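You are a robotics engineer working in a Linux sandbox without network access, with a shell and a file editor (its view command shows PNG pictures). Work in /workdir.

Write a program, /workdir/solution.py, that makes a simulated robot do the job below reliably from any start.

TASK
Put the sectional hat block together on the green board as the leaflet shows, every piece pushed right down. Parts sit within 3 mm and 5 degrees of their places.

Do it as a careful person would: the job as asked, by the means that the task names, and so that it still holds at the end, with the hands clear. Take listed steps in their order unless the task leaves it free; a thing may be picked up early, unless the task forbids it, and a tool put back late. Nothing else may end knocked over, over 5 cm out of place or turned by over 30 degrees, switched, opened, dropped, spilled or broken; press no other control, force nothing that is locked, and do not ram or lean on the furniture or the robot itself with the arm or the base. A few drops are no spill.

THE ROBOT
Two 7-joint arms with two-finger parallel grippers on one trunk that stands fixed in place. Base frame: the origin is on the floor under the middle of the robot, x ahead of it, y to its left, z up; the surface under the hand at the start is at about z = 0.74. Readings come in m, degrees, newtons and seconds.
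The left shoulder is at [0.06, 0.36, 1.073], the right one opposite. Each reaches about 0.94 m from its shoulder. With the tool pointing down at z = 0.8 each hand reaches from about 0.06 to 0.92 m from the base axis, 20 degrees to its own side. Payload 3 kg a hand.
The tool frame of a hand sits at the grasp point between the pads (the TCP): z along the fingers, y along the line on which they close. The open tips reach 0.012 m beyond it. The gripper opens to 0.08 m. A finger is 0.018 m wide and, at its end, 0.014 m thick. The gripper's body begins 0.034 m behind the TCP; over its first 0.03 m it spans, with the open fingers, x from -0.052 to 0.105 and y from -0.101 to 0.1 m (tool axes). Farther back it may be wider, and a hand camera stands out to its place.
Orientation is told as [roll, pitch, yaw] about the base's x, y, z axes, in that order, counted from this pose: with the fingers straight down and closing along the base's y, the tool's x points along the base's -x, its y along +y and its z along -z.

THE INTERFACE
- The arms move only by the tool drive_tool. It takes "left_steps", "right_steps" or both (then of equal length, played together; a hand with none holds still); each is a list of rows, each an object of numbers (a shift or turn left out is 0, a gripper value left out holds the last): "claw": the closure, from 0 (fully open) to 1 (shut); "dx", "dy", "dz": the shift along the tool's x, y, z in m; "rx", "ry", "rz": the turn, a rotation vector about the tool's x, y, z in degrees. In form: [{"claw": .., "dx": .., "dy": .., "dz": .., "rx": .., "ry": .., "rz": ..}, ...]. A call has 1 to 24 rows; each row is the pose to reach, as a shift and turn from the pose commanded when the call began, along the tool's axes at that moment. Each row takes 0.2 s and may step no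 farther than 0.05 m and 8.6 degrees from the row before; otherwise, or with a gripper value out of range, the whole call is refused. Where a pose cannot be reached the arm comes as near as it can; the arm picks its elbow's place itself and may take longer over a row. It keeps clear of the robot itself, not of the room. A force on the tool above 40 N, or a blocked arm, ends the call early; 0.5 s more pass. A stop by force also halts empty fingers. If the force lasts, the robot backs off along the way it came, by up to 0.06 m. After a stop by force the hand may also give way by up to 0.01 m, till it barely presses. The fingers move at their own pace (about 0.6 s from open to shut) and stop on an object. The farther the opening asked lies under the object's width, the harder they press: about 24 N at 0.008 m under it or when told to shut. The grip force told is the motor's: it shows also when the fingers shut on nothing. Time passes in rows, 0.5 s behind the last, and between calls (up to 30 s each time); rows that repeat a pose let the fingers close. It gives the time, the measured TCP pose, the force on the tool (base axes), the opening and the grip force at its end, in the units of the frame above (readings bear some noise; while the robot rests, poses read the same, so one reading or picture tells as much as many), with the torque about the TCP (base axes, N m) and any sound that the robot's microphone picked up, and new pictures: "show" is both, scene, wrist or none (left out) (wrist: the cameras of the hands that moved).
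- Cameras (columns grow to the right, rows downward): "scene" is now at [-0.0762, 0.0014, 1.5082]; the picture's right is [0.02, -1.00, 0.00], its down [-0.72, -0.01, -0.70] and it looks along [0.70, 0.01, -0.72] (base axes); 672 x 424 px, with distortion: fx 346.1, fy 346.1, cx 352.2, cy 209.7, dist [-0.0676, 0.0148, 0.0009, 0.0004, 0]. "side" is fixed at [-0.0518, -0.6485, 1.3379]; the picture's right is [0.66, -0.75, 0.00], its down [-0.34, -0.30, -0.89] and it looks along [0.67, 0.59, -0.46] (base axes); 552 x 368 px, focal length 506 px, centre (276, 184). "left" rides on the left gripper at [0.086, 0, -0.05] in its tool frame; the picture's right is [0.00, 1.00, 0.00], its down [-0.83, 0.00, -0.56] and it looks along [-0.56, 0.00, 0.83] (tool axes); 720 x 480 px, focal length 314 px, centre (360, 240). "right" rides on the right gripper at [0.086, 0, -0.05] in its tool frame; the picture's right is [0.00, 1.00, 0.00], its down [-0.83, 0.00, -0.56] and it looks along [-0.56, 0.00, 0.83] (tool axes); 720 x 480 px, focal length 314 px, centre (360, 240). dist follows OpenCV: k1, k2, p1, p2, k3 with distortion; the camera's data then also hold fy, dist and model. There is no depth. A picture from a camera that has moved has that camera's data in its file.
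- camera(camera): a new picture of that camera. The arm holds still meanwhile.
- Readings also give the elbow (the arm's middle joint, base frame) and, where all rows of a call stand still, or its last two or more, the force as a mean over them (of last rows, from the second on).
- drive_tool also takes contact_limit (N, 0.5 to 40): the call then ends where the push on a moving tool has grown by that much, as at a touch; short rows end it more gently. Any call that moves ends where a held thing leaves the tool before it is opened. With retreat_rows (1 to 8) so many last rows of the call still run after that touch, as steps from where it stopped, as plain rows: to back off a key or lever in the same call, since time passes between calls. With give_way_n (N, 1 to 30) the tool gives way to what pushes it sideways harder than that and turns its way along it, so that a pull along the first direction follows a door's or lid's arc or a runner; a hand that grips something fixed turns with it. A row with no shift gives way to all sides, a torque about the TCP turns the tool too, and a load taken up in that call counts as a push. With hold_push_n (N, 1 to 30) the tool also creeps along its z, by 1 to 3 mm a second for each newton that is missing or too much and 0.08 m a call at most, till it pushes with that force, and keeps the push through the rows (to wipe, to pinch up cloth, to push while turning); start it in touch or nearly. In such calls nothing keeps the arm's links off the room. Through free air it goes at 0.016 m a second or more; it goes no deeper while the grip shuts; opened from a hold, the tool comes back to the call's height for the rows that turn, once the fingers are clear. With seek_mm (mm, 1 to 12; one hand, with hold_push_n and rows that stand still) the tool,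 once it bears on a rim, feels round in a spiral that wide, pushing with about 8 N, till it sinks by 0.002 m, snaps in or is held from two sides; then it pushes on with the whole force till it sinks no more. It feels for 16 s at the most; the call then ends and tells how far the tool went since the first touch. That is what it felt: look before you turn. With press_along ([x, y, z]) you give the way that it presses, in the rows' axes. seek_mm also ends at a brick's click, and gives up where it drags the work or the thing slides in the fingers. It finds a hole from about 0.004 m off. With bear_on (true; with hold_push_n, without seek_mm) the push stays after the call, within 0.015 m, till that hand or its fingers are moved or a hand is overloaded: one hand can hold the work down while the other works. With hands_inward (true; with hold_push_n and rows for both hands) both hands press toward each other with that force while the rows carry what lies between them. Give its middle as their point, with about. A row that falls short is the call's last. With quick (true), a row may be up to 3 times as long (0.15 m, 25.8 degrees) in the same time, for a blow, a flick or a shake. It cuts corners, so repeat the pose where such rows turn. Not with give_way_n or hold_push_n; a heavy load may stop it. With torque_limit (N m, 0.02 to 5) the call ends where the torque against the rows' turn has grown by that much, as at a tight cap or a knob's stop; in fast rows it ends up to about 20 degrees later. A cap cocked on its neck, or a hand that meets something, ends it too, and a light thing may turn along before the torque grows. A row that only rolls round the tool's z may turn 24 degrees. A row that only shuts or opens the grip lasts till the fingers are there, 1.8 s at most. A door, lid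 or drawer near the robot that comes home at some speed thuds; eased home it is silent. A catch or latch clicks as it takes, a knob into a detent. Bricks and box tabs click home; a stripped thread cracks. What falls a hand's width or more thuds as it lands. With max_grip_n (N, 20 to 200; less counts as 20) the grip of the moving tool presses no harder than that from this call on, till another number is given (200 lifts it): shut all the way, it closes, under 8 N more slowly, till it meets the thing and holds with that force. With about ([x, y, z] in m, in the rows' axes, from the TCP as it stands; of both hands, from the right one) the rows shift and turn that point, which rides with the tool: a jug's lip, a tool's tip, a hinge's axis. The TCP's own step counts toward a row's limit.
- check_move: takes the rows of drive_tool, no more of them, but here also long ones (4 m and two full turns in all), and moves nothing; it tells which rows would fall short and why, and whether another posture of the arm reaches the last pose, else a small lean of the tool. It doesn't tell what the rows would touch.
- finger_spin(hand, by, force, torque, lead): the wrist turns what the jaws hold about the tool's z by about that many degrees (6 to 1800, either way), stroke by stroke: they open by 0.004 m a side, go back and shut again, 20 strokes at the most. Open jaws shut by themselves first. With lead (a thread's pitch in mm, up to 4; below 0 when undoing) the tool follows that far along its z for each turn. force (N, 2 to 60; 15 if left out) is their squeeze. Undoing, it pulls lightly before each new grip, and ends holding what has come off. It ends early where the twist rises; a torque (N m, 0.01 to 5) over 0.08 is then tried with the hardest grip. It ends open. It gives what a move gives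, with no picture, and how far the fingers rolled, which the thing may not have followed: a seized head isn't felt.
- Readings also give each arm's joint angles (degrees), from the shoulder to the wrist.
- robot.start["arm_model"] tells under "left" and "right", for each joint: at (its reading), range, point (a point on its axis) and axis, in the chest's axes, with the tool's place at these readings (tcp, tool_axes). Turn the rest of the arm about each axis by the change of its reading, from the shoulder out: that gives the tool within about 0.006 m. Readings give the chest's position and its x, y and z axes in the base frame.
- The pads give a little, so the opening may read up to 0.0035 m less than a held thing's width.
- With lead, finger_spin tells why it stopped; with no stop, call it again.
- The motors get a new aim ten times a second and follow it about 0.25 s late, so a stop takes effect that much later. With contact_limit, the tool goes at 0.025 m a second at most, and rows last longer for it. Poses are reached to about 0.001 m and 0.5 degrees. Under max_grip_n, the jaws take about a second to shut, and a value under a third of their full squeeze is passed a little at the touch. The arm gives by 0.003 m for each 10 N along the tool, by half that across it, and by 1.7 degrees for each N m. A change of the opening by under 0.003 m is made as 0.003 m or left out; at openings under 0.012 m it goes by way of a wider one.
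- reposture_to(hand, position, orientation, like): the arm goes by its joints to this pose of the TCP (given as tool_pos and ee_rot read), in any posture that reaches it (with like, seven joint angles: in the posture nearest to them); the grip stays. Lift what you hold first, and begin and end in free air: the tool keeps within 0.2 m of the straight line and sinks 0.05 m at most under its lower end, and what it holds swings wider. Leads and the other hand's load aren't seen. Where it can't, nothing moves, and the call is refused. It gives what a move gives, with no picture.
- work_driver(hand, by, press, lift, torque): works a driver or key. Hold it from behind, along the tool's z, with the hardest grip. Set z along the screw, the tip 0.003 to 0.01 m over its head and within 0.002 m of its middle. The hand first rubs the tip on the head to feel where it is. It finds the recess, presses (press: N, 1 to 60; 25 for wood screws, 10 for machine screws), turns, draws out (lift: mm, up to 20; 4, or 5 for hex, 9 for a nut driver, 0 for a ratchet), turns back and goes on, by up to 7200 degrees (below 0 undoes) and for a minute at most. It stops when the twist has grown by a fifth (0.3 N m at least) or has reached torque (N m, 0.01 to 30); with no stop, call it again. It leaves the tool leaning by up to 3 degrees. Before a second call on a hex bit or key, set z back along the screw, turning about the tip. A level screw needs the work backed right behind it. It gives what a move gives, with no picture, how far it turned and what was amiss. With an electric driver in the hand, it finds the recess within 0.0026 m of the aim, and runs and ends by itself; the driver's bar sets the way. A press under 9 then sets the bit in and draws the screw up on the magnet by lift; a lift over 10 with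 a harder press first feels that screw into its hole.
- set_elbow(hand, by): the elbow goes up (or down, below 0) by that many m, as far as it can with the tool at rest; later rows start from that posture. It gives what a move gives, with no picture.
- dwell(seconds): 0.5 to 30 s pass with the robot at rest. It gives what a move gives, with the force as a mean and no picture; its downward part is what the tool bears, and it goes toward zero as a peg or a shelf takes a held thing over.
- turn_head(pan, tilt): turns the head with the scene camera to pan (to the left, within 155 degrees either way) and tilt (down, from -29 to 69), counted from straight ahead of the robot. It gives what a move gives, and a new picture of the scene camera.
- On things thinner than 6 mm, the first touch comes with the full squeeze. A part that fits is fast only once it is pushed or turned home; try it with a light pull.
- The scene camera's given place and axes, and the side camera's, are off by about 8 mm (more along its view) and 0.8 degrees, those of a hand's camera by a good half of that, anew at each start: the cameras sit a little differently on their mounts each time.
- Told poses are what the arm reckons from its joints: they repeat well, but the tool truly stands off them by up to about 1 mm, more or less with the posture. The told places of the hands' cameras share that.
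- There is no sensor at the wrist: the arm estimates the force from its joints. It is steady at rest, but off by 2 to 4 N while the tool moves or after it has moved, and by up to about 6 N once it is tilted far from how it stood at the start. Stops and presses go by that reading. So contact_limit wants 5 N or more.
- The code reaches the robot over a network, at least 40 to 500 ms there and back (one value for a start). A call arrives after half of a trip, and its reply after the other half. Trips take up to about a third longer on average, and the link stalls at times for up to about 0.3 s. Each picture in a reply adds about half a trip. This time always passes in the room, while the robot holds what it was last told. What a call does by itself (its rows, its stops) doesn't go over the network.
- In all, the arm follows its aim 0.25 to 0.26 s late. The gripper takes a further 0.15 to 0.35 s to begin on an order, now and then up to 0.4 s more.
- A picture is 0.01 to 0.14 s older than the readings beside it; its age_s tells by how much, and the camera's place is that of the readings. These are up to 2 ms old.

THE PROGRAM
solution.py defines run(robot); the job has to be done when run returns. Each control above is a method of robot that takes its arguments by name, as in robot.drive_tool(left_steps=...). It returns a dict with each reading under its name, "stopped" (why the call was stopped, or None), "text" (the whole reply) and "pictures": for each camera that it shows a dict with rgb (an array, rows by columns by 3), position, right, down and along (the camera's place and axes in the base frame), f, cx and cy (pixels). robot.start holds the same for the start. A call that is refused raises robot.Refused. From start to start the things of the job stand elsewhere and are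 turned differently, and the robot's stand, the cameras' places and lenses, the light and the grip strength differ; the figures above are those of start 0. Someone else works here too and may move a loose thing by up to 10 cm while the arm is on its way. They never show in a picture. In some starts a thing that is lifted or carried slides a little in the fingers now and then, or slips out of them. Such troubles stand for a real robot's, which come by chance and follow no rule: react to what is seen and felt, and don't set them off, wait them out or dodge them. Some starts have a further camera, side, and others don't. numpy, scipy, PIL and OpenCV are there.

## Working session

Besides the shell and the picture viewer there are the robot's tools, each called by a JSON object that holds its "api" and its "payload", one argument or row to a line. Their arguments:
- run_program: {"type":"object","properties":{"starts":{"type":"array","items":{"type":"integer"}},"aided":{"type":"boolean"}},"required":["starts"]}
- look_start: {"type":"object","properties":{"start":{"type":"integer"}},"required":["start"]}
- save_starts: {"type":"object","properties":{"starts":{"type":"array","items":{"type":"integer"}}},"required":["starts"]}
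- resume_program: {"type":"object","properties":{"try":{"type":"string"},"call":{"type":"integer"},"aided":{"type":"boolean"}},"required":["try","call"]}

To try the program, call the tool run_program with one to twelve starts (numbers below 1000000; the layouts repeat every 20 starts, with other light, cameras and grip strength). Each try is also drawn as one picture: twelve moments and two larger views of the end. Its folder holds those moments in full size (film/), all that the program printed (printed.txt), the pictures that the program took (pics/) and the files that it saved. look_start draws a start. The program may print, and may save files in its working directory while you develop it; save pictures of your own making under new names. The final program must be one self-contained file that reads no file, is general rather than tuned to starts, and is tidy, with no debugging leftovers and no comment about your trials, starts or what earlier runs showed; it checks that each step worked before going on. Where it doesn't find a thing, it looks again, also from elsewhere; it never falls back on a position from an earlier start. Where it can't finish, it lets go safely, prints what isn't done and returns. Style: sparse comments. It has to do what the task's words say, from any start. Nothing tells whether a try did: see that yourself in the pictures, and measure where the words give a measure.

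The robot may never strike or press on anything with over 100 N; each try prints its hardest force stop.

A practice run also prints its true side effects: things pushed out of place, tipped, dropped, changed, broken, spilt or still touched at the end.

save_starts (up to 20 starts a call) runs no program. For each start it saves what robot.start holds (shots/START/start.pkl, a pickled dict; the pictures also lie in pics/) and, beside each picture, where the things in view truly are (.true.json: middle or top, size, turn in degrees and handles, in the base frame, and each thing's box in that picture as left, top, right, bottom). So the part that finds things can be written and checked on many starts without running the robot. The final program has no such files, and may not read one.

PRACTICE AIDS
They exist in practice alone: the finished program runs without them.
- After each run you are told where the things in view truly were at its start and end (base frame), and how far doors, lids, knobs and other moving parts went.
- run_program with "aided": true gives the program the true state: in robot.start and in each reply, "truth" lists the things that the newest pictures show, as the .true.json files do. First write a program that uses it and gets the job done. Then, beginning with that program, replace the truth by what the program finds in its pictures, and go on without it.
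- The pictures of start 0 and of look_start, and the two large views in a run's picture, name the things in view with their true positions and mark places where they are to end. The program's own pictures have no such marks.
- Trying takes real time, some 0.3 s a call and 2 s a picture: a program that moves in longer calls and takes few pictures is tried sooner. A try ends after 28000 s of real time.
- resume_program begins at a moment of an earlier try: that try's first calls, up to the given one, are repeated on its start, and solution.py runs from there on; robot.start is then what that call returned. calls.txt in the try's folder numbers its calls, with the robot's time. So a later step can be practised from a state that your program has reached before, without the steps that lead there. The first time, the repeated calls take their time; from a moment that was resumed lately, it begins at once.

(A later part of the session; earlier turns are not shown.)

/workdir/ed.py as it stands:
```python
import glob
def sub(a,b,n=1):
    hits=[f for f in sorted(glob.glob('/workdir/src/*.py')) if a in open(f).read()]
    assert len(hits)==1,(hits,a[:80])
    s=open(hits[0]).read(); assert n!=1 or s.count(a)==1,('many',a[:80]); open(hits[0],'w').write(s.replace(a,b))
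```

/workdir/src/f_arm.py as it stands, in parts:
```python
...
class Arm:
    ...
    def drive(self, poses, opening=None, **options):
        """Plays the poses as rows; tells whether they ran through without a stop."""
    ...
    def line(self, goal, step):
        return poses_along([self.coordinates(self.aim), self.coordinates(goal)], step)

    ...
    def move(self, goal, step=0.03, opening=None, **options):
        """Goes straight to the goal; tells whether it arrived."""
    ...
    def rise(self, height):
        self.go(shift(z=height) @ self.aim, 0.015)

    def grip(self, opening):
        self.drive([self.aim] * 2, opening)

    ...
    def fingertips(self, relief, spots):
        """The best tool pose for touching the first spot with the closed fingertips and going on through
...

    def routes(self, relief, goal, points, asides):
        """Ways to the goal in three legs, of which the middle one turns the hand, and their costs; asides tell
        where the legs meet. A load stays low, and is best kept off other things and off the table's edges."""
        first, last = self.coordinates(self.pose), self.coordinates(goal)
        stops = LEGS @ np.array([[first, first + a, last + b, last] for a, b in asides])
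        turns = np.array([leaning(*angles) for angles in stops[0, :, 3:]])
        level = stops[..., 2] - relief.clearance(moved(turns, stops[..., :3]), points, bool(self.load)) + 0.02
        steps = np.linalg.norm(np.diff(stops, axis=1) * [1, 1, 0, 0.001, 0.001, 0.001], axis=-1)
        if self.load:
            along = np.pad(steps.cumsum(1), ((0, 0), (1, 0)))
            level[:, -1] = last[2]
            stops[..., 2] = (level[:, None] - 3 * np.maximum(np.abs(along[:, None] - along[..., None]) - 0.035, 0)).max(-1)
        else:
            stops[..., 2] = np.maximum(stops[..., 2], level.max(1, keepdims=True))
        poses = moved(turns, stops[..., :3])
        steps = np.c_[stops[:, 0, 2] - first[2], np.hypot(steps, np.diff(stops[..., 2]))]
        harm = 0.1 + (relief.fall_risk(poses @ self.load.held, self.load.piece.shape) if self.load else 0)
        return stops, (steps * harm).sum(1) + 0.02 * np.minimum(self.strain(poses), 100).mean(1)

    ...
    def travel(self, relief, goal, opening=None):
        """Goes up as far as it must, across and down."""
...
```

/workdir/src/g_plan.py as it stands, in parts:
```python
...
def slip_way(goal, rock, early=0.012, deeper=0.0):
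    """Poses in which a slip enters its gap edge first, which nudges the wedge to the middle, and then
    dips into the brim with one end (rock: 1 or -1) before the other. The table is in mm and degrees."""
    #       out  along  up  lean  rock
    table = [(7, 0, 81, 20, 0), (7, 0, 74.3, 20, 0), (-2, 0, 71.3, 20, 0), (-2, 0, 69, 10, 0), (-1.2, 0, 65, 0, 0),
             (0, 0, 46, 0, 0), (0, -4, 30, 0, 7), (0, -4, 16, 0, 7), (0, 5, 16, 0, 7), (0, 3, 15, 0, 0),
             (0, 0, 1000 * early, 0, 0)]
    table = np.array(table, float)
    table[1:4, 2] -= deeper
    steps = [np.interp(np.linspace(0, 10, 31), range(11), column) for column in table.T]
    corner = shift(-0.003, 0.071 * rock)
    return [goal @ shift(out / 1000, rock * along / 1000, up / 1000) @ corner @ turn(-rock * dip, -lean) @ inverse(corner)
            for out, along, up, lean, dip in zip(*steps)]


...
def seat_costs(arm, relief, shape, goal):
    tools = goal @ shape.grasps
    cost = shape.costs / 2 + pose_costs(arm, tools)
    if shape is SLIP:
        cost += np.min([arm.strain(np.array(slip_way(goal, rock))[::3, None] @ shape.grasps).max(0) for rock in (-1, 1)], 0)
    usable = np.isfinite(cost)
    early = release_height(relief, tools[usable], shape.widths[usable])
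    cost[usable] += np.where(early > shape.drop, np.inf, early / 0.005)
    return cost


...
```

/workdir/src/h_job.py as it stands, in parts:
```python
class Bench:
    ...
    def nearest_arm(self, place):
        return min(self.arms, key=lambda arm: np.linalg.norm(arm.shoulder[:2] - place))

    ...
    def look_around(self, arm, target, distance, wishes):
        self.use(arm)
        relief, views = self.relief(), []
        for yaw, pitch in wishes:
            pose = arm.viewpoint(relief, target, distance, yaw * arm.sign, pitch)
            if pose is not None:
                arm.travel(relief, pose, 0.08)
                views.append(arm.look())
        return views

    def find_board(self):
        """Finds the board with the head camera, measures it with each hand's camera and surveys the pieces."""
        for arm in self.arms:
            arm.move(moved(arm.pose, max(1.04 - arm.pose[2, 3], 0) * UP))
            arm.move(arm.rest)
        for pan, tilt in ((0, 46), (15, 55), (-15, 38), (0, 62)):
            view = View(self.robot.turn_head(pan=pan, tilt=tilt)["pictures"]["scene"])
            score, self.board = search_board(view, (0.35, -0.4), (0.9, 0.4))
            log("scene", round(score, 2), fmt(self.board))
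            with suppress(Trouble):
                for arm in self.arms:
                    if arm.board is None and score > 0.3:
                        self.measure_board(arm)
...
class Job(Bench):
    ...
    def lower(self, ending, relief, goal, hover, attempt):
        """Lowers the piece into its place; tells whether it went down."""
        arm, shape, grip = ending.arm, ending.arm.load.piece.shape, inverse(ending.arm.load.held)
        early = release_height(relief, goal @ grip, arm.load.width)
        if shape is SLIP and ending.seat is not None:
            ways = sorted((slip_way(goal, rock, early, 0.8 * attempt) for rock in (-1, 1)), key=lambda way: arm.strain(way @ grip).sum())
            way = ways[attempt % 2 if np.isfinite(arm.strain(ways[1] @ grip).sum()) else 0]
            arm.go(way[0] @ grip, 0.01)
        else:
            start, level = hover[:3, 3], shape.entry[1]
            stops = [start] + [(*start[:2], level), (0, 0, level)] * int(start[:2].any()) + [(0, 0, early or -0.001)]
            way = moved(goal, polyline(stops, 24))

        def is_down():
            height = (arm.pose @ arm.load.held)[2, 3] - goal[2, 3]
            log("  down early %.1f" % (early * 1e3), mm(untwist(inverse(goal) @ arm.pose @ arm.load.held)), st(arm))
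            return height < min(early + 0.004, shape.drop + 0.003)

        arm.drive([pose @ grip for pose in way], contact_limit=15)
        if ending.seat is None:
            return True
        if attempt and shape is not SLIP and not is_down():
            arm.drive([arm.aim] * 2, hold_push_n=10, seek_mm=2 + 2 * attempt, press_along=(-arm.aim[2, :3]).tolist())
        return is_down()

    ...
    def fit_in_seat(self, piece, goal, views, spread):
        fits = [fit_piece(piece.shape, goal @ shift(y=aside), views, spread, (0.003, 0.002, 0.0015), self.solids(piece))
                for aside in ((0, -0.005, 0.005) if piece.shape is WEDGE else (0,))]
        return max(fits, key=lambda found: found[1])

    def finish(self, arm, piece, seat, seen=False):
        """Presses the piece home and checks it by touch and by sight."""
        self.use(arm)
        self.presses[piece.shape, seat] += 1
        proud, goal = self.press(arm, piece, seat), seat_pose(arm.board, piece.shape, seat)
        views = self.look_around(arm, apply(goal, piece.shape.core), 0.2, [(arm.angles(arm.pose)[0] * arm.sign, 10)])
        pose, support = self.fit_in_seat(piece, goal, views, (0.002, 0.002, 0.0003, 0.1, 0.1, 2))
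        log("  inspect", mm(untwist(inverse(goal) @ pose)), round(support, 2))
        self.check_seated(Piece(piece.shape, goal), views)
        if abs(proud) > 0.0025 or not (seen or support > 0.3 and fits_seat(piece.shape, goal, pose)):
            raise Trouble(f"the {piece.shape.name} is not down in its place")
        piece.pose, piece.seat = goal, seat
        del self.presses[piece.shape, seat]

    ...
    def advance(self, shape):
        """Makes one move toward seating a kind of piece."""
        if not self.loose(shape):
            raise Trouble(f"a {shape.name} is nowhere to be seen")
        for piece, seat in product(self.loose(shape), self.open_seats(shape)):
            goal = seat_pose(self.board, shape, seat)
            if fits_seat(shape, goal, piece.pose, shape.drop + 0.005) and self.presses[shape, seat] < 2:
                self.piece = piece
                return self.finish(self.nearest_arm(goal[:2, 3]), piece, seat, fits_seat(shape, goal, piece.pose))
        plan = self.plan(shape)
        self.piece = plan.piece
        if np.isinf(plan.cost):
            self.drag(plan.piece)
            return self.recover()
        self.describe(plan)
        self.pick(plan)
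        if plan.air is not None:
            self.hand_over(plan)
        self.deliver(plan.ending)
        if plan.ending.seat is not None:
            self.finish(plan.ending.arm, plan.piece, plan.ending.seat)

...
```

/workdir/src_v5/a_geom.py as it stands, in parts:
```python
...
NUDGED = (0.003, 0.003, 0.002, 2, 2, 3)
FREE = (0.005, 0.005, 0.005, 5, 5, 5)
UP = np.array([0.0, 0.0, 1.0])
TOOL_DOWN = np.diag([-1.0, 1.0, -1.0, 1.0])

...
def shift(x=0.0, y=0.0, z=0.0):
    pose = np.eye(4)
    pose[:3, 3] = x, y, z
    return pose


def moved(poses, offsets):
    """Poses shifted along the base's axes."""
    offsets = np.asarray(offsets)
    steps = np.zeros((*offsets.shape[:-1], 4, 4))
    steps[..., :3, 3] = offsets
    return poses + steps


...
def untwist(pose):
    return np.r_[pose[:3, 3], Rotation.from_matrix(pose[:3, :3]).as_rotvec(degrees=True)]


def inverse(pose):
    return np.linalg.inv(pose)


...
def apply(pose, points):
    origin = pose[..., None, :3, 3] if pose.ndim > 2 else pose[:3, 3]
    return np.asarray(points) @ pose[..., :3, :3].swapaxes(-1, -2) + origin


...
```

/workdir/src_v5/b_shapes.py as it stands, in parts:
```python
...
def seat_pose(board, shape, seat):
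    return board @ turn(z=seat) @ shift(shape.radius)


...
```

{"api": "resume_program", "payload": {
  "try": "032_start117",
  "call": 283,
  "aided": true
}}

```text
start 117: the program ran to its end; ended at 495 s after 13 calls; force stops 0; side effects: none; picture: runs/035_start117/film.png
truly, at the start (base frame, m): long brim piece middle [0.686, 0.167, 0.752], turned 2.0 degrees; short brim piece middle [0.69, 0.25, 0.752], turned 90.0 degrees; crown end piece middle [0.597, -0.239, 0.777], turned -99.0 degrees; crown side piece middle [0.724, -0.246, 0.777], turned -73.0 degrees; sizing slip middle [0.64, -0.412, 0.782], turned -90.0 degrees; long brim piece middle [0.69, 0.33, 0.752], turned 0.0 degrees; short brim piece middle [0.668, 0.425, 0.752], turned 81.0 degrees; crown end piece middle [0.624, -0.337, 0.777], turned -99.0 degrees; crown side piece middle [0.768, -0.398, 0.777], turned -87.0 degrees; sizing slip middle [0.64, -0.448, 0.782], turned -90.0 degrees; crown wedge middle [0.505, -0.486, 0.777], turned 72.0 degrees; slip holder middle [0.64, -0.43, 0.751], turned -90.0 degrees; leaflet middle [0.925, 0.193, 0.873], turned -86.0 degrees
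truly, at the end (base frame, m): long brim piece middle [0.777, -0.03, 0.77], turned -90.0 degrees; short brim piece middle [0.692, -0.127, 0.77], turned -90.0 degrees; crown end piece middle [0.693, -0.089, 0.795], turned -90.0 degrees; crown side piece middle [0.645, -0.03, 0.795], turned 90.0 degrees; sizing slip middle [0.64, -0.412, 0.782], turned -90.0 degrees; long brim piece middle [0.607, -0.03, 0.77], turned 90.0 degrees; short brim piece middle [0.692, 0.067, 0.77], turned 90.0 degrees; crown end piece middle [0.692, 0.029, 0.795], turned 90.0 degrees; crown side piece middle [0.739, -0.03, 0.795], turned -90.0 degrees; sizing slip middle [0.64, -0.448, 0.782], turned -90.0 degrees; crown wedge middle [0.692, -0.023, 0.795], turned 91.0 degrees; leaflet middle [0.925, 0.193, 0.873], turned -86.0 degrees; yellow felt flower middle [0.605, 0.53, 0.746], turned -67.0 degrees; leaflet middle [0.926, -0.32, 0.873], turned 90.0 degrees; red felt flower middle [0.605, 0.615, 0.746], turned -90.0 degrees; slip holder middle [0.64, -0.43, 0.751], turned -90.0 degrees
released open 46.4 grip 0.0 [0.6914, -0.0303, 0.8475] [([0.692, -0.023, 0.795], 0)]
rise open 46.4 grip 0.0 [0.6912, -0.0304, 0.8574] [([0.692, -0.023, 0.795], 0)]
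rise open 46.4 grip 0.1 [0.6915, -0.0307, 0.8663] [([0.692, -0.023, 0.795], 0)]
turn open 46.4 grip 0.1 [0.6905, -0.0292, 0.8714] [([0.692, -0.023, 0.795], 0)]
shut open 0.0 grip 28.1 [0.6908, -0.0297, 0.8713] [([0.692, -0.023, 0.795], 0)]
press open 0.0 grip 27.8 [0.6911, -0.0296, 0.8449] [([0.692, -0.023, 0.795], 0)]
up open 0.0 grip 28.2 [0.6915, -0.0302, 0.8688] [([0.692, -0.023, 0.795], 0)]
```

```bash
cd /workdir && cat > solution.py <<'E'
import numpy as np
def run(robot):
    def show(tag,r):
        p=robot.camera(camera='right');w=[t for t in p['truth'] if t['name']=='crown wedge']
        print(tag,r['right_tool_pos'][1:],r['right_force'],[(t['centre'][1:],t['tilt']) for t in w]);return w[0]['centre'][1]
    def d(rows,**k): return robot.drive_tool(right_steps=rows,**k)
    r=robot.start
    for push,back,by in ((6,0,-.007),(6,0,.006),(5,.008,-.006),(12,.008,.006),(12,0,-.006)):
        y=show('-- %s'%((push,back,by),),r)
        d([dict(dy=y-np.sign(by)*back-r['right_tool_pos'][1])]*2)
        d([dict(dz=.004*i) for i in range(1,8)],contact_limit=6)
        r=d([dict(dy=by*i/5) for i in range(1,6)]+[dict(dy=by)],hold_push_n=push);show('dragged',r)
        r=d([dict(dz=-.006),dict(dz=-.02)])
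    show('end',r)
E
```

```text
(no output)
```

{"api": "resume_program", "payload": {
  "try": "032_start117",
  "call": 289,
  "aided": true
}}

```text
start 117: the program ran to its end; ended at 524 s after 31 calls; force stops 0; side effects: none; picture: runs/036_start117/film.png
truly, at the start (base frame, m): long brim piece middle [0.686, 0.167, 0.752], turned 2.0 degrees; short brim piece middle [0.69, 0.25, 0.752], turned 90.0 degrees; crown end piece middle [0.597, -0.239, 0.777], turned -99.0 degrees; crown side piece middle [0.724, -0.246, 0.777], turned -73.0 degrees; sizing slip middle [0.64, -0.412, 0.782], turned -90.0 degrees; long brim piece middle [0.69, 0.33, 0.752], turned 0.0 degrees; short brim piece middle [0.668, 0.425, 0.752], turned 81.0 degrees; crown end piece middle [0.624, -0.337, 0.777], turned -99.0 degrees; crown side piece middle [0.768, -0.398, 0.777], turned -87.0 degrees; sizing slip middle [0.64, -0.448, 0.782], turned -90.0 degrees; crown wedge middle [0.505, -0.486, 0.777], turned 72.0 degrees; slip holder middle [0.64, -0.43, 0.751], turned -90.0 degrees; leaflet middle [0.925, 0.193, 0.873], turned -86.0 degrees
truly, at the end (base frame, m): long brim piece middle [0.777, -0.03, 0.77], turned -90.0 degrees; short brim piece middle [0.692, -0.127, 0.77], turned -90.0 degrees; crown end piece middle [0.693, -0.089, 0.795], turned -90.0 degrees; crown side piece middle [0.645, -0.03, 0.795], turned 90.0 degrees; sizing slip middle [0.64, -0.412, 0.782], turned -90.0 degrees; long brim piece middle [0.607, -0.03, 0.77], turned 90.0 degrees; short brim piece middle [0.692, 0.067, 0.77], turned 90.0 degrees; crown end piece middle [0.692, 0.029, 0.795], turned 90.0 degrees; crown side piece middle [0.739, -0.03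, 0.795], turned -90.0 degrees; sizing slip middle [0.64, -0.448, 0.782], turned -90.0 degrees; crown wedge middle [0.692, -0.024, 0.795], turned 90.0 degrees; leaflet middle [0.925, 0.193, 0.873], turned -86.0 degrees; yellow felt flower middle [0.605, 0.53, 0.746], turned -67.0 degrees; leaflet middle [0.926, -0.32, 0.873], turned 90.0 degrees; red felt flower middle [0.605, 0.615, 0.746], turned -90.0 degrees; slip holder middle [0.64, -0.43, 0.751], turned -90.0 degrees
-- (6, 0, -0.007) [-0.0298, 0.8672] [-1.8, 0.4, -0.6] [([-0.023, 0.795], 0)]
dragged [-0.0286, 0.846] [-1.7, 2.8, 6.6] [([-0.025, 0.796], 2)]
-- (6, 0, 0.006) [-0.0303, 0.8626] [-1.5, 0.3, -1.1] [([-0.025, 0.795], 0)]
dragged [-0.0198, 0.8449] [-1.6, -1.4, 5.6] [([-0.025, 0.795], 0)]
-- (5, 0.008, -0.006) [-0.0191, 0.8616] [-1.4, -0.8, -1.8] [([-0.025, 0.795], 0)]
dragged [-0.0211, 0.8448] [-3.7, 1.3, 6.1] [([-0.026, 0.795], 0)]
-- (12, 0.008, 0.006) [-0.0226, 0.8606] [-2.0, 0.2, -0.4] [([-0.026, 0.795], 0)]
dragged [-0.0287, 0.8448] [0.9, -2.3, 11.5] [([-0.023, 0.795], 0)]
-- (12, 0, -0.006) [-0.0283, 0.8573] [0.1, 0.1, -1.2] [([-0.023, 0.795], 0)]
dragged [-0.0257, 0.8448] [-3.3, 4.8, 11.8] [([-0.023, 0.796], 0)]
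end [-0.0293, 0.8569] [-1.6, 0.5, -0.6] [([-0.024, 0.795], 0)]
```

```bash
cd /workdir && cat > solution.py <<'E'
import numpy as np
def run(robot):
    def see():
        p=robot.camera(camera='right');w=[t for t in p['truth'] if t['name']=='crown wedge'][0]
        return round(w['centre'][1]*1e3+30),w['tilt']
    def d(rows,**k): return robot.drive_tool(right_steps=rows,**k)
    r=robot.start
    for push,back,length,opening in ((6,8,14,0),(12,8,14,0),(20,8,14,0),(6,8,20,0),(12,8,20,0),(4,8,14,0),(8,2,12,12),(8,2,12,12),(15,2,12,12),(15,2,12,12),(8,8,14,0),(8,8,14,0)):
        y,_=see();s=-1 if y>0 else 1
        d([dict(dy=(y-30-s*back)/1e3-r['right_tool_pos'][1],claw=1-opening/80)]*3)
        a=d([dict(dz=.004*i) for i in range(1,8)],contact_limit=6)
        r=d([dict(dy=s*length*min(i,8)/8e3) for i in range(1,10)],hold_push_n=push);t=see();f=r['right_force'];m=(r['right_tool_pos'][1]-a['right_tool_pos'][1])*1e3
        r=d([dict(dz=-.006),dict(dz=-.02)])
        print((push,back,length,opening),'from',y,'hand %.1f'%m,f[1:],'held',t,'to',see()[0])
E
```

```text
(no output)
```

{"api": "resume_program", "payload": {
  "try": "032_start117",
  "call": 289,
  "aided": true
}}

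```text
start 117: the program ran to its end; ended at 574 s after 84 calls; force stops 0; side effects: none; picture: runs/037_start117/film.png
truly, at the start (base frame, m): long brim piece middle [0.686, 0.167, 0.752], turned 2.0 degrees; short brim piece middle [0.69, 0.25, 0.752], turned 90.0 degrees; crown end piece middle [0.597, -0.239, 0.777], turned -99.0 degrees; crown side piece middle [0.724, -0.246, 0.777], turned -73.0 degrees; sizing slip middle [0.64, -0.412, 0.782], turned -90.0 degrees; long brim piece middle [0.69, 0.33, 0.752], turned 0.0 degrees; short brim piece middle [0.668, 0.425, 0.752], turned 81.0 degrees; crown end piece middle [0.624, -0.337, 0.777], turned -99.0 degrees; crown side piece middle [0.768, -0.398, 0.777], turned -87.0 degrees; sizing slip middle [0.64, -0.448, 0.782], turned -90.0 degrees; crown wedge middle [0.505, -0.486, 0.777], turned 72.0 degrees; slip holder middle [0.64, -0.43, 0.751], turned -90.0 degrees; leaflet middle [0.925, 0.193, 0.873], turned -86.0 degrees
truly, at the end (base frame, m): long brim piece middle [0.777, -0.03, 0.77], turned -90.0 degrees; short brim piece middle [0.692, -0.127, 0.77], turned -90.0 degrees; crown end piece middle [0.693, -0.089, 0.795], turned -90.0 degrees; crown side piece middle [0.645, -0.03, 0.795], turned 90.0 degrees; sizing slip middle [0.64, -0.412, 0.782], turned -90.0 degrees; long brim piece middle [0.607, -0.03, 0.77], turned 90.0 degrees; short brim piece middle [0.692, 0.067, 0.77], turned 90.0 degrees; crown end piece middle [0.692, 0.029, 0.795], turned 90.0 degrees; crown side piece middle [0.739, -0.03, 0.795], turned -90.0 degrees; sizing slip middle [0.64, -0.448, 0.782], turned -90.0 degrees; crown wedge middle [0.693, -0.029, 0.795], turned 91.0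 degrees; leaflet middle [0.925, 0.193, 0.873], turned -86.0 degrees; yellow felt flower middle [0.605, 0.53, 0.746], turned -67.0 degrees; leaflet middle [0.926, -0.32, 0.873], turned 90.0 degrees; red felt flower middle [0.605, 0.615, 0.746], turned -90.0 degrees; slip holder middle [0.64, -0.43, 0.751], turned -90.0 degrees
(6, 8, 14, 0) from 7 hand -12.9 [2.6, 6.8] held (5, 0) to 5
(12, 8, 14, 0) from 5 hand -10.5 [4.2, 12.6] held (4, 0) to 4
(20, 8, 14, 0) from 4 hand -8.9 [7.1, 19.3] held (2, 1) to 2
(6, 8, 20, 0) from 2 hand -19.3 [3.4, 7.4] held (-1, 1) to -1
(12, 8, 20, 0) from -1 hand 18.8 [-3.6, 11.5] held (3, 1) to 3
(4, 8, 14, 0) from 3 hand -14.2 [1.9, 3.1] held (-1, 0) to -1
(8, 2, 12, 12) from -1 hand 11.4 [-1.6, 7.0] held (0, 0) to 0
(8, 2, 12, 12) from 0 hand 11.2 [-2.8, 7.9] held (1, 0) to 1
(15, 2, 12, 12) from 1 hand -8.0 [4.3, 14.3] held (0, 0) to 0
(15, 2, 12, 12) from 0 hand 11.0 [-4.4, 14.5] held (1, 1) to 1
(8, 8, 14, 0) from 1 hand -11.0 [4.7, 9.3] held (0, 0) to 0
(8, 8, 14, 0) from 0 hand 12.5 [-1.4, 7.3] held (1, 0) to 1
```

```bash
cd /workdir && python - <<'E'
from ed import sub
sub('''    """Poses in which a slip enters its gap edge first, which nudges the wedge to the middle, and then
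    dips into the brim with one end (rock: 1 or -1) before the other. The table is in mm and degrees."""
    #       out  along  up  lean  rock
    table = [(7, 0, 81, 20, 0), (7, 0, 74.3, 20, 0), (-2, 0, 71.3, 20, 0), (-2, 0, 69, 10, 0), (-1.2, 0, 65, 0, 0),
             (0, 0, 46, 0, 0), (0, -4, 30, 0, 7), (0, -4, 16, 0, 7), (0, 5, 16, 0, 7), (0, 3, 15, 0, 0),
             (0, 0, 1000 * early, 0, 0)]
    table = np.array(table, float)
    table[1:4, 2] -= deeper
    steps = [np.interp(np.linspace(0, 10, 31), range(11), column) for column in table.T]
''','''    """Poses in which a slip enters its gap edge first, rights itself against the inner pieces, and then
    dips into the brim with one end (rock: 1 or -1) before the other. The table is in mm and degrees."""
    # The columns are out, along, up, lean and rock.
    table = np.array([(3.7, 0, 81, 32, 0), (3.7, 0, 73.2, 32, 0), (-0.5, 0, 71.8, 32, 0), (-2, 0, 71, 17, 0),
                      (-1.8, 0, 68.5, 7, 0), (-1, 0, 64, 0, 0), (0, 0, 46, 0, 0), (0, -4, 30, 0, 7), (0, -4, 16, 0, 7),
                      (0, 5, 16, 0, 7), (0, 3, 15, 0, 0), (0, -0.5, 1000 * early, 0, 0)])
    table[1:4, 2] -= deeper
    steps = [np.interp(np.linspace(0, 11, 34), range(12), column) for column in table.T]
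''')
sub("early, 0.8 * attempt)","early, 0.5 * attempt)")
sub('''        self.use(arm)
        arm.travel(relief, shift(z=0.03) @ tool)
        arm.grip(0)
        arm.move(shift(z=-0.015) @ tool, 0.004, contact_limit=6)
        log("  touch %.1f" % ((arm.pose[2, 3] - tool[2, 3]) * 1e3), st(arm))
        arm.drive(arm.line(moved(arm.aim, stroke), 0.005), hold_push_n=6, press_along=(-arm.aim[2, :3]).tolist())
        log("  dragged", mm(untwist(inverse(tool) @ arm.pose)), st(arm))
        piece.pose = moved(piece.pose, stroke)
        arm.rise(0.04)
''','''        self.use(arm)
        arm.stroke(relief, tool, stroke)
        piece.pose = moved(piece.pose, stroke)

    def centre_wedge(self):
        """Strokes the wedge's top toward the middle until it leaves a gap for a slip on both sides."""
        arm, wedge = self.nearest_arm(self.board[:2, 3]), next(p for p in self.pieces if p.shape is WEDGE)
        relief, goal = self.relief(), seat_pose(arm.board, WEDGE, wedge.seat)
        for _ in range(5):
            views = self.look_around(arm, apply(goal, (0, 0, WEDGE.height)), 0.17, [(0, 10)])
            pose, support = self.fit_in_seat(wedge, goal, views, SEATED)
            aside = (inverse(goal) @ pose)[1, 3]
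            log("  wedge aside %.1f" % (aside * 1e3), round(support, 2))
            if abs(aside) < 0.0018 or support < 0.2:
                return
            start = aside + 0.008 * np.sign(aside)
            way = apply(goal, [(0, y, WEDGE.height) for y in (start, start - np.clip(5 * aside, -0.02, 0.02))])
            cost, tool = arm.fingertips(relief, way)
            if np.isfinite(cost):
                arm.stroke(relief, tool, way[1] - way[0])
''')
sub('''    def routes(self, relief, goal, points, asides):''','''    def stroke(self, relief, tool, offset):
        """Feels for a top with the closed fingertips and draws them along it with a light push."""
        self.travel(relief, shift(z=0.03) @ tool)
        self.grip(0)
        self.move(shift(z=-0.015) @ tool, 0.004, contact_limit=6)
        log("  touch %.1f" % ((self.pose[2, 3] - tool[2, 3]) * 1e3), st(self))
        step = min(np.linalg.norm(offset) / 8, 0.005)
        self.drive(self.line(moved(self.aim, offset), step), hold_push_n=6, press_along=(-self.aim[2, :3]).tolist())
        log("  dragged", mm(untwist(inverse(tool) @ self.pose)), st(self))
        self.rise(0.04)

    def routes(self, relief, goal, points, asides):''')
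sub('''FREE = (0.005, 0.005, 0.005, 5, 5, 5)
''','''FREE = (0.005, 0.005, 0.005, 5, 5, 5)
SEATED = (0.002, 0.002, 0.0003, 0.1, 0.1, 2)
''')
sub("views, (0.002, 0.002, 0.0003, 0.1, 0.1, 2))","views, SEATED)")
sub('''        plan = self.plan(shape)
        self.piece = plan.piece
''','''        if shape is SLIP:
            self.centre_wedge()
        plan = self.plan(shape)
        self.piece = plan.piece
''')
E
echo "--110"; awk -F'[][]' '$2>=494' runs/032_start110/log.txt | grep -v short: | cut -c1-140 | head -28; echo "--114"; awk -F'[][]' '$2>=385' runs/032_start114/log.txt | grep -v -E "short:|verify (l|s.o|c)" | cut -c1-140 | head -16; echo "--116"; grep -B3 -A2 "passed its limit" runs/032_start116/log.txt | cut -c1-150; echo "--115"; grep -B14 "did not go down" runs/032_start115/log.txt | grep -v -E "board|stop" | cut -c1-150
```

```text
--110
[494]   found sizing slip (403.9 -260.2 742.4) yaw 50.6 tilt -0.0 90.0 0.8 none
[494] == drag sizing slip left [-0.015  0.026  0.   ] 0.0 from (403.9 -260.2 742.4) yaw 50.6 tilt -0.0 90.0
[500]    stop: stopped in row 10 (left hand): the force on the tool changed by as much as was asked; the commanded pose now lies on the row'
[500]   touch 0.9 F [0.8, 1.0, 0.5] open 0.0 t 1165
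[501]   dragged [14.6, 25.0, -0.8, -0.1, -0.1, -0.0] F [1.2, 0.9, 5.7] open 0.0 t 1168
[517]   found sizing slip (389.2 -235.5 742.4) yaw 50.6 tilt 0.0 90.0 0.78 none
[517] == drag sizing slip left [0.008 0.029 0.   ] 0.0 from (389.2 -235.5 742.4) yaw 50.6 tilt 0.0 90.0
[522]    stop: stopped in row 11 (left hand): the force on the tool changed by as much as was asked; the commanded pose now lies on the row'
[522]   touch 0.6 F [1.9, 0.6, 0.3] open 0.0 t 1231
[523]   dragged [-7.6, 27.1, -0.8, 0.2, 0.1, -0.0] F [0.4, -2.7, 6.0] open 0.0 t 1234
[538]   found sizing slip (396.9 -207.5 742.4) yaw 49.5 tilt -0.0 90.0 0.78 none
[538] == drag sizing slip left [-0.03  0.    0.  ] 0.0 from (396.9 -207.5 742.4) yaw 49.5 tilt -0.0 90.0
[543]    stop: stopped in row 11 (left hand): the force on the tool changed by as much as was asked; the commanded pose now lies on the row'
[543]   touch 0.8 F [0.9, -0.2, 1.3] open 0.0 t 1299
[544]   dragged [29.2, -0.9, -0.7, 0.1, -0.1, 0.3] F [1.0, -0.2, 6.2] open 0.0 t 1302
[559]   found sizing slip (368.9 -208.2 742.5) yaw 51.2 tilt 0.0 90.0 0.81 none
[559] == drag sizing slip left [0.029 0.008 0.   ] 0.0 from (368.9 -208.2 742.5) yaw 51.2 tilt 0.0 90.0
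[565]    stop: stopped in row 11 (left hand): the force on the tool changed by as much as was asked; the commanded pose now lies on the row'
[565]   touch 0.7 F [-0.2, -0.9, -0.3] open 0.0 t 1370
[566]   dragged [-29.1, 6.5, -0.7, 0.1, 0.0, 0.0] F [-1.8, -0.6, 5.6] open 0.0 t 1372
[582]   found sizing slip (398.8 -202.4 742.4) yaw 53.9 tilt -0.0 90.0 0.78 none
[582] == drag sizing slip left [-0.058  0.016  0.   ] 0.0 from (398.8 -202.4 742.4) yaw 53.9 tilt -0.0 90.0
[588]    stop: stopped in row 11 (left hand): the force on the tool changed by as much as was asked; the commanded pose now lies on the row'
[588]   touch 0.7 F [-0.5, 0.4, -1.3] open 0.0 t 1441
[589]   dragged [56.7, 15.1, -0.8, 0.0, 0.0, -0.0] F [1.7, -1.0, 3.3] open 0.0 t 1445
[606]   found sizing slip (341.7 -187.6 742.5) yaw 53.9 tilt 0.0 90.0 0.8 none
[606] == drag sizing slip left [ 0.052 -0.03   0.   ] 0.0 from (341.7 -187.6 742.5) yaw 53.9 tilt 0.0 90.0
[612]    stop: stopped in row 11 (left hand): the force on the tool changed by as much as was asked; the commanded pose now lies on the row'
--114
[388]   found sizing slip (567.1 -52.5 743.0) yaw 89.9 tilt 0.0 90.0 0.93 none
[388] == drag sizing slip left [-0.026  0.097  0.   ] 0.0 from (567.1 -52.5 743.0) yaw 89.9 tilt 0.0 90.0
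[392]    stop: stopped in row 11 (left hand): the force on the tool changed by as much as was asked; the commanded pose now lies on the row'
[392]   touch 0.2 F [-1.7, 0.9, 0.5] open 0.0 t 703
[393]    stop: stopped in row 5 (left hand): the force on the tool passed its limit at 40 N (the readings are from after the stop); the comm
[393]   dragged [2.7, 9.5, -1.1, 0.1, -0.0, -0.2] F [-3.8, -0.6, 0.0] open 5.4 t 705
[405]   hint sizing slip (594.9 -52.2 758.7) yaw 90.4 tilt -0.3 -0.9 0.36
[422]   hint sizing slip (592.2 -54.7 761.7) yaw 90.4 tilt 1.6 0.1 0.37
[458]   hint sizing slip (549.7 -58.2 743.0) yaw -90.2 tilt -0.0 90.0 0.56
[472]   found sizing slip (593.9 -54.7 758.1) yaw 90.0 tilt -0.2 -0.2 0.61 none
[475]   press 0.5 F [-0.6, -3.2, 6.3] open 0.0 t 928
[478]   inspect [-0.7, -1.2, 0.0, 0.0, -0.0, 0.7] 0.57
[484]   verify sizing slip -90 [1.1, -1.5, 1.3, 0.2, -0.4, 0.0] 0.59
[484]   verify sizing slip 90 [0.1, -1.5, 1.4, 0.1, 0.1, -0.0] 0.52
[485] cpu 144.366940178 seated 11
--116
[184] == drag crown end piece right [-0.05   0.087  0.   ] 0.0 from (521.6 -381.3 740.4) yaw -89.9 tilt -0.0 -0.0
[187]    stop: stopped in row 11 (right hand): the force on the tool changed by as much as was asked; the commanded pose now lies on the row's line, a
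[187]   touch -0.0 F [-0.6, -0.5, -0.3] open 0.0 t 387
[188]    stop: stopped in row 5 (right hand): the force on the tool passed its limit at 40 N (the readings are from after the stop); the commanded pos
[188]   dragged [4.4, 8.9, -0.2, 0.0, 0.0, -0.1] F [-0.3, -0.7, 0.8] open 9.9 t 389
[199]    short: right hand out of reach, approached as far as the arm can: row 1
--
[200] == drag crown end piece right [-0.071  0.071  0.   ] 0.0 from (522.0 -380.3 739.5) yaw -89.9 tilt 0.0 -0.0
[203]    stop: stopped in row 11 (right hand): the force on the tool changed by as much as was asked; the commanded pose now lies on the row's line, a
[203]   touch 0.8 F [-0.2, -0.9, 0.1] open 0.0 t 424
[204]    stop: stopped in row 17 (right hand): the force on the tool passed its limit at 40 N (the readings are from after the stop); the commanded po
[204]   dragged [-17.2, 65.1, -1.0, 0.1, 0.0, 0.1] F [-0.3, -1.8, -0.8] open 0.0 t 428
[215]    short: right hand out of reach, approached as far as the arm can: row 1
--115
[172]   held [-0.0, -0.1, -0.1, 0.5, -0.2, 0.0] 0.42 [-0.1, -0.5, 0.1, 1.0, -0.4, 0.5] 0.48 
[174]   down early 11.8 [0.7, 0.6, 23.7, 0.1, 0.2, 0.0] F [-0.7, -0.3, 0.8] open 40.3 t 362
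[175]    text: ['the left tool went since the first touch: [-0.0024, -0.0025, -0.002]']
[175]   down early 11.8 [3.8, -2.4, 21.8, -0.5, 0.6, 2.1] F [-2.4, 1.6, 6.9] open 40.3 t 379
[178]   held [-1.5, 0.5, -2.3, 1.3, -1.7, -0.9] 0.1 [1.0, -0.2, -1.0, 0.3, 1.8, 0.9] 0.52 SLID
[180]   held [-0.4, -0.1, -0.1, -0.1, -0.2, -0.1] 0.46 [-2.1, -0.7, 1.1, 0.3, -0.7, -0.4] 0.48 
[182]   down early 15.3 [0.9, -0.4, 24.4, 0.2, 0.2, 0.1] F [0.3, 0.5, 0.7] open 40.3 t 390
[183]    text: ['the left tool went since the first touch: [-0.0021, -0.0063, -0.0011]']
[183]   down early 15.3 [7.0, -2.7, 23.6, -0.4, 0.3, 0.0] F [1.8, 2.2, 4.5] open 40.3 t 408
[184] TROUBLE the short brim piece did not go down 
```

```bash
cd /workdir && ls && wc -l src/*
```

```text
aid.py
build.sh
cal0.pkl
dbg.py
dev.py
e1.py
e2.py
e3.py
e4.py
e5.py
e6.py
e7.py
ed.py
exp1.py
final_v1.py
g.sh
inject.py
joints.txt
log.txt
mkres.py
mont.py
old
pics
res.py
runs
shots
show.py
solution.py
src
src_v1
src_v2
src_v3
src_v4
src_v5
start0
strip.py
t19.py
t20.py
t21.py
t30.py
t31.py
t32.py
t33.py
t34.py
t40.py
t41.py
t42.py
t43.py
t_board.py
t_p2.py
t_plan.py
tmp
  140 src/a_geom.py
   48 src/aa_hand.py
  207 src/b_shapes.py
  125 src/c_view.py
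  132 src/d_fit.py
  135 src/e_find.py
  232 src/f_arm.py
  253 src/g_plan.py
  538 src/h_job.py
 1810 total
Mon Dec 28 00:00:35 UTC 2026 run031: final_v1.py 10/10 unaided starts 100-109
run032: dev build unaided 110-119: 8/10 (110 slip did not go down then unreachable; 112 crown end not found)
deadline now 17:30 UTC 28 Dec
```

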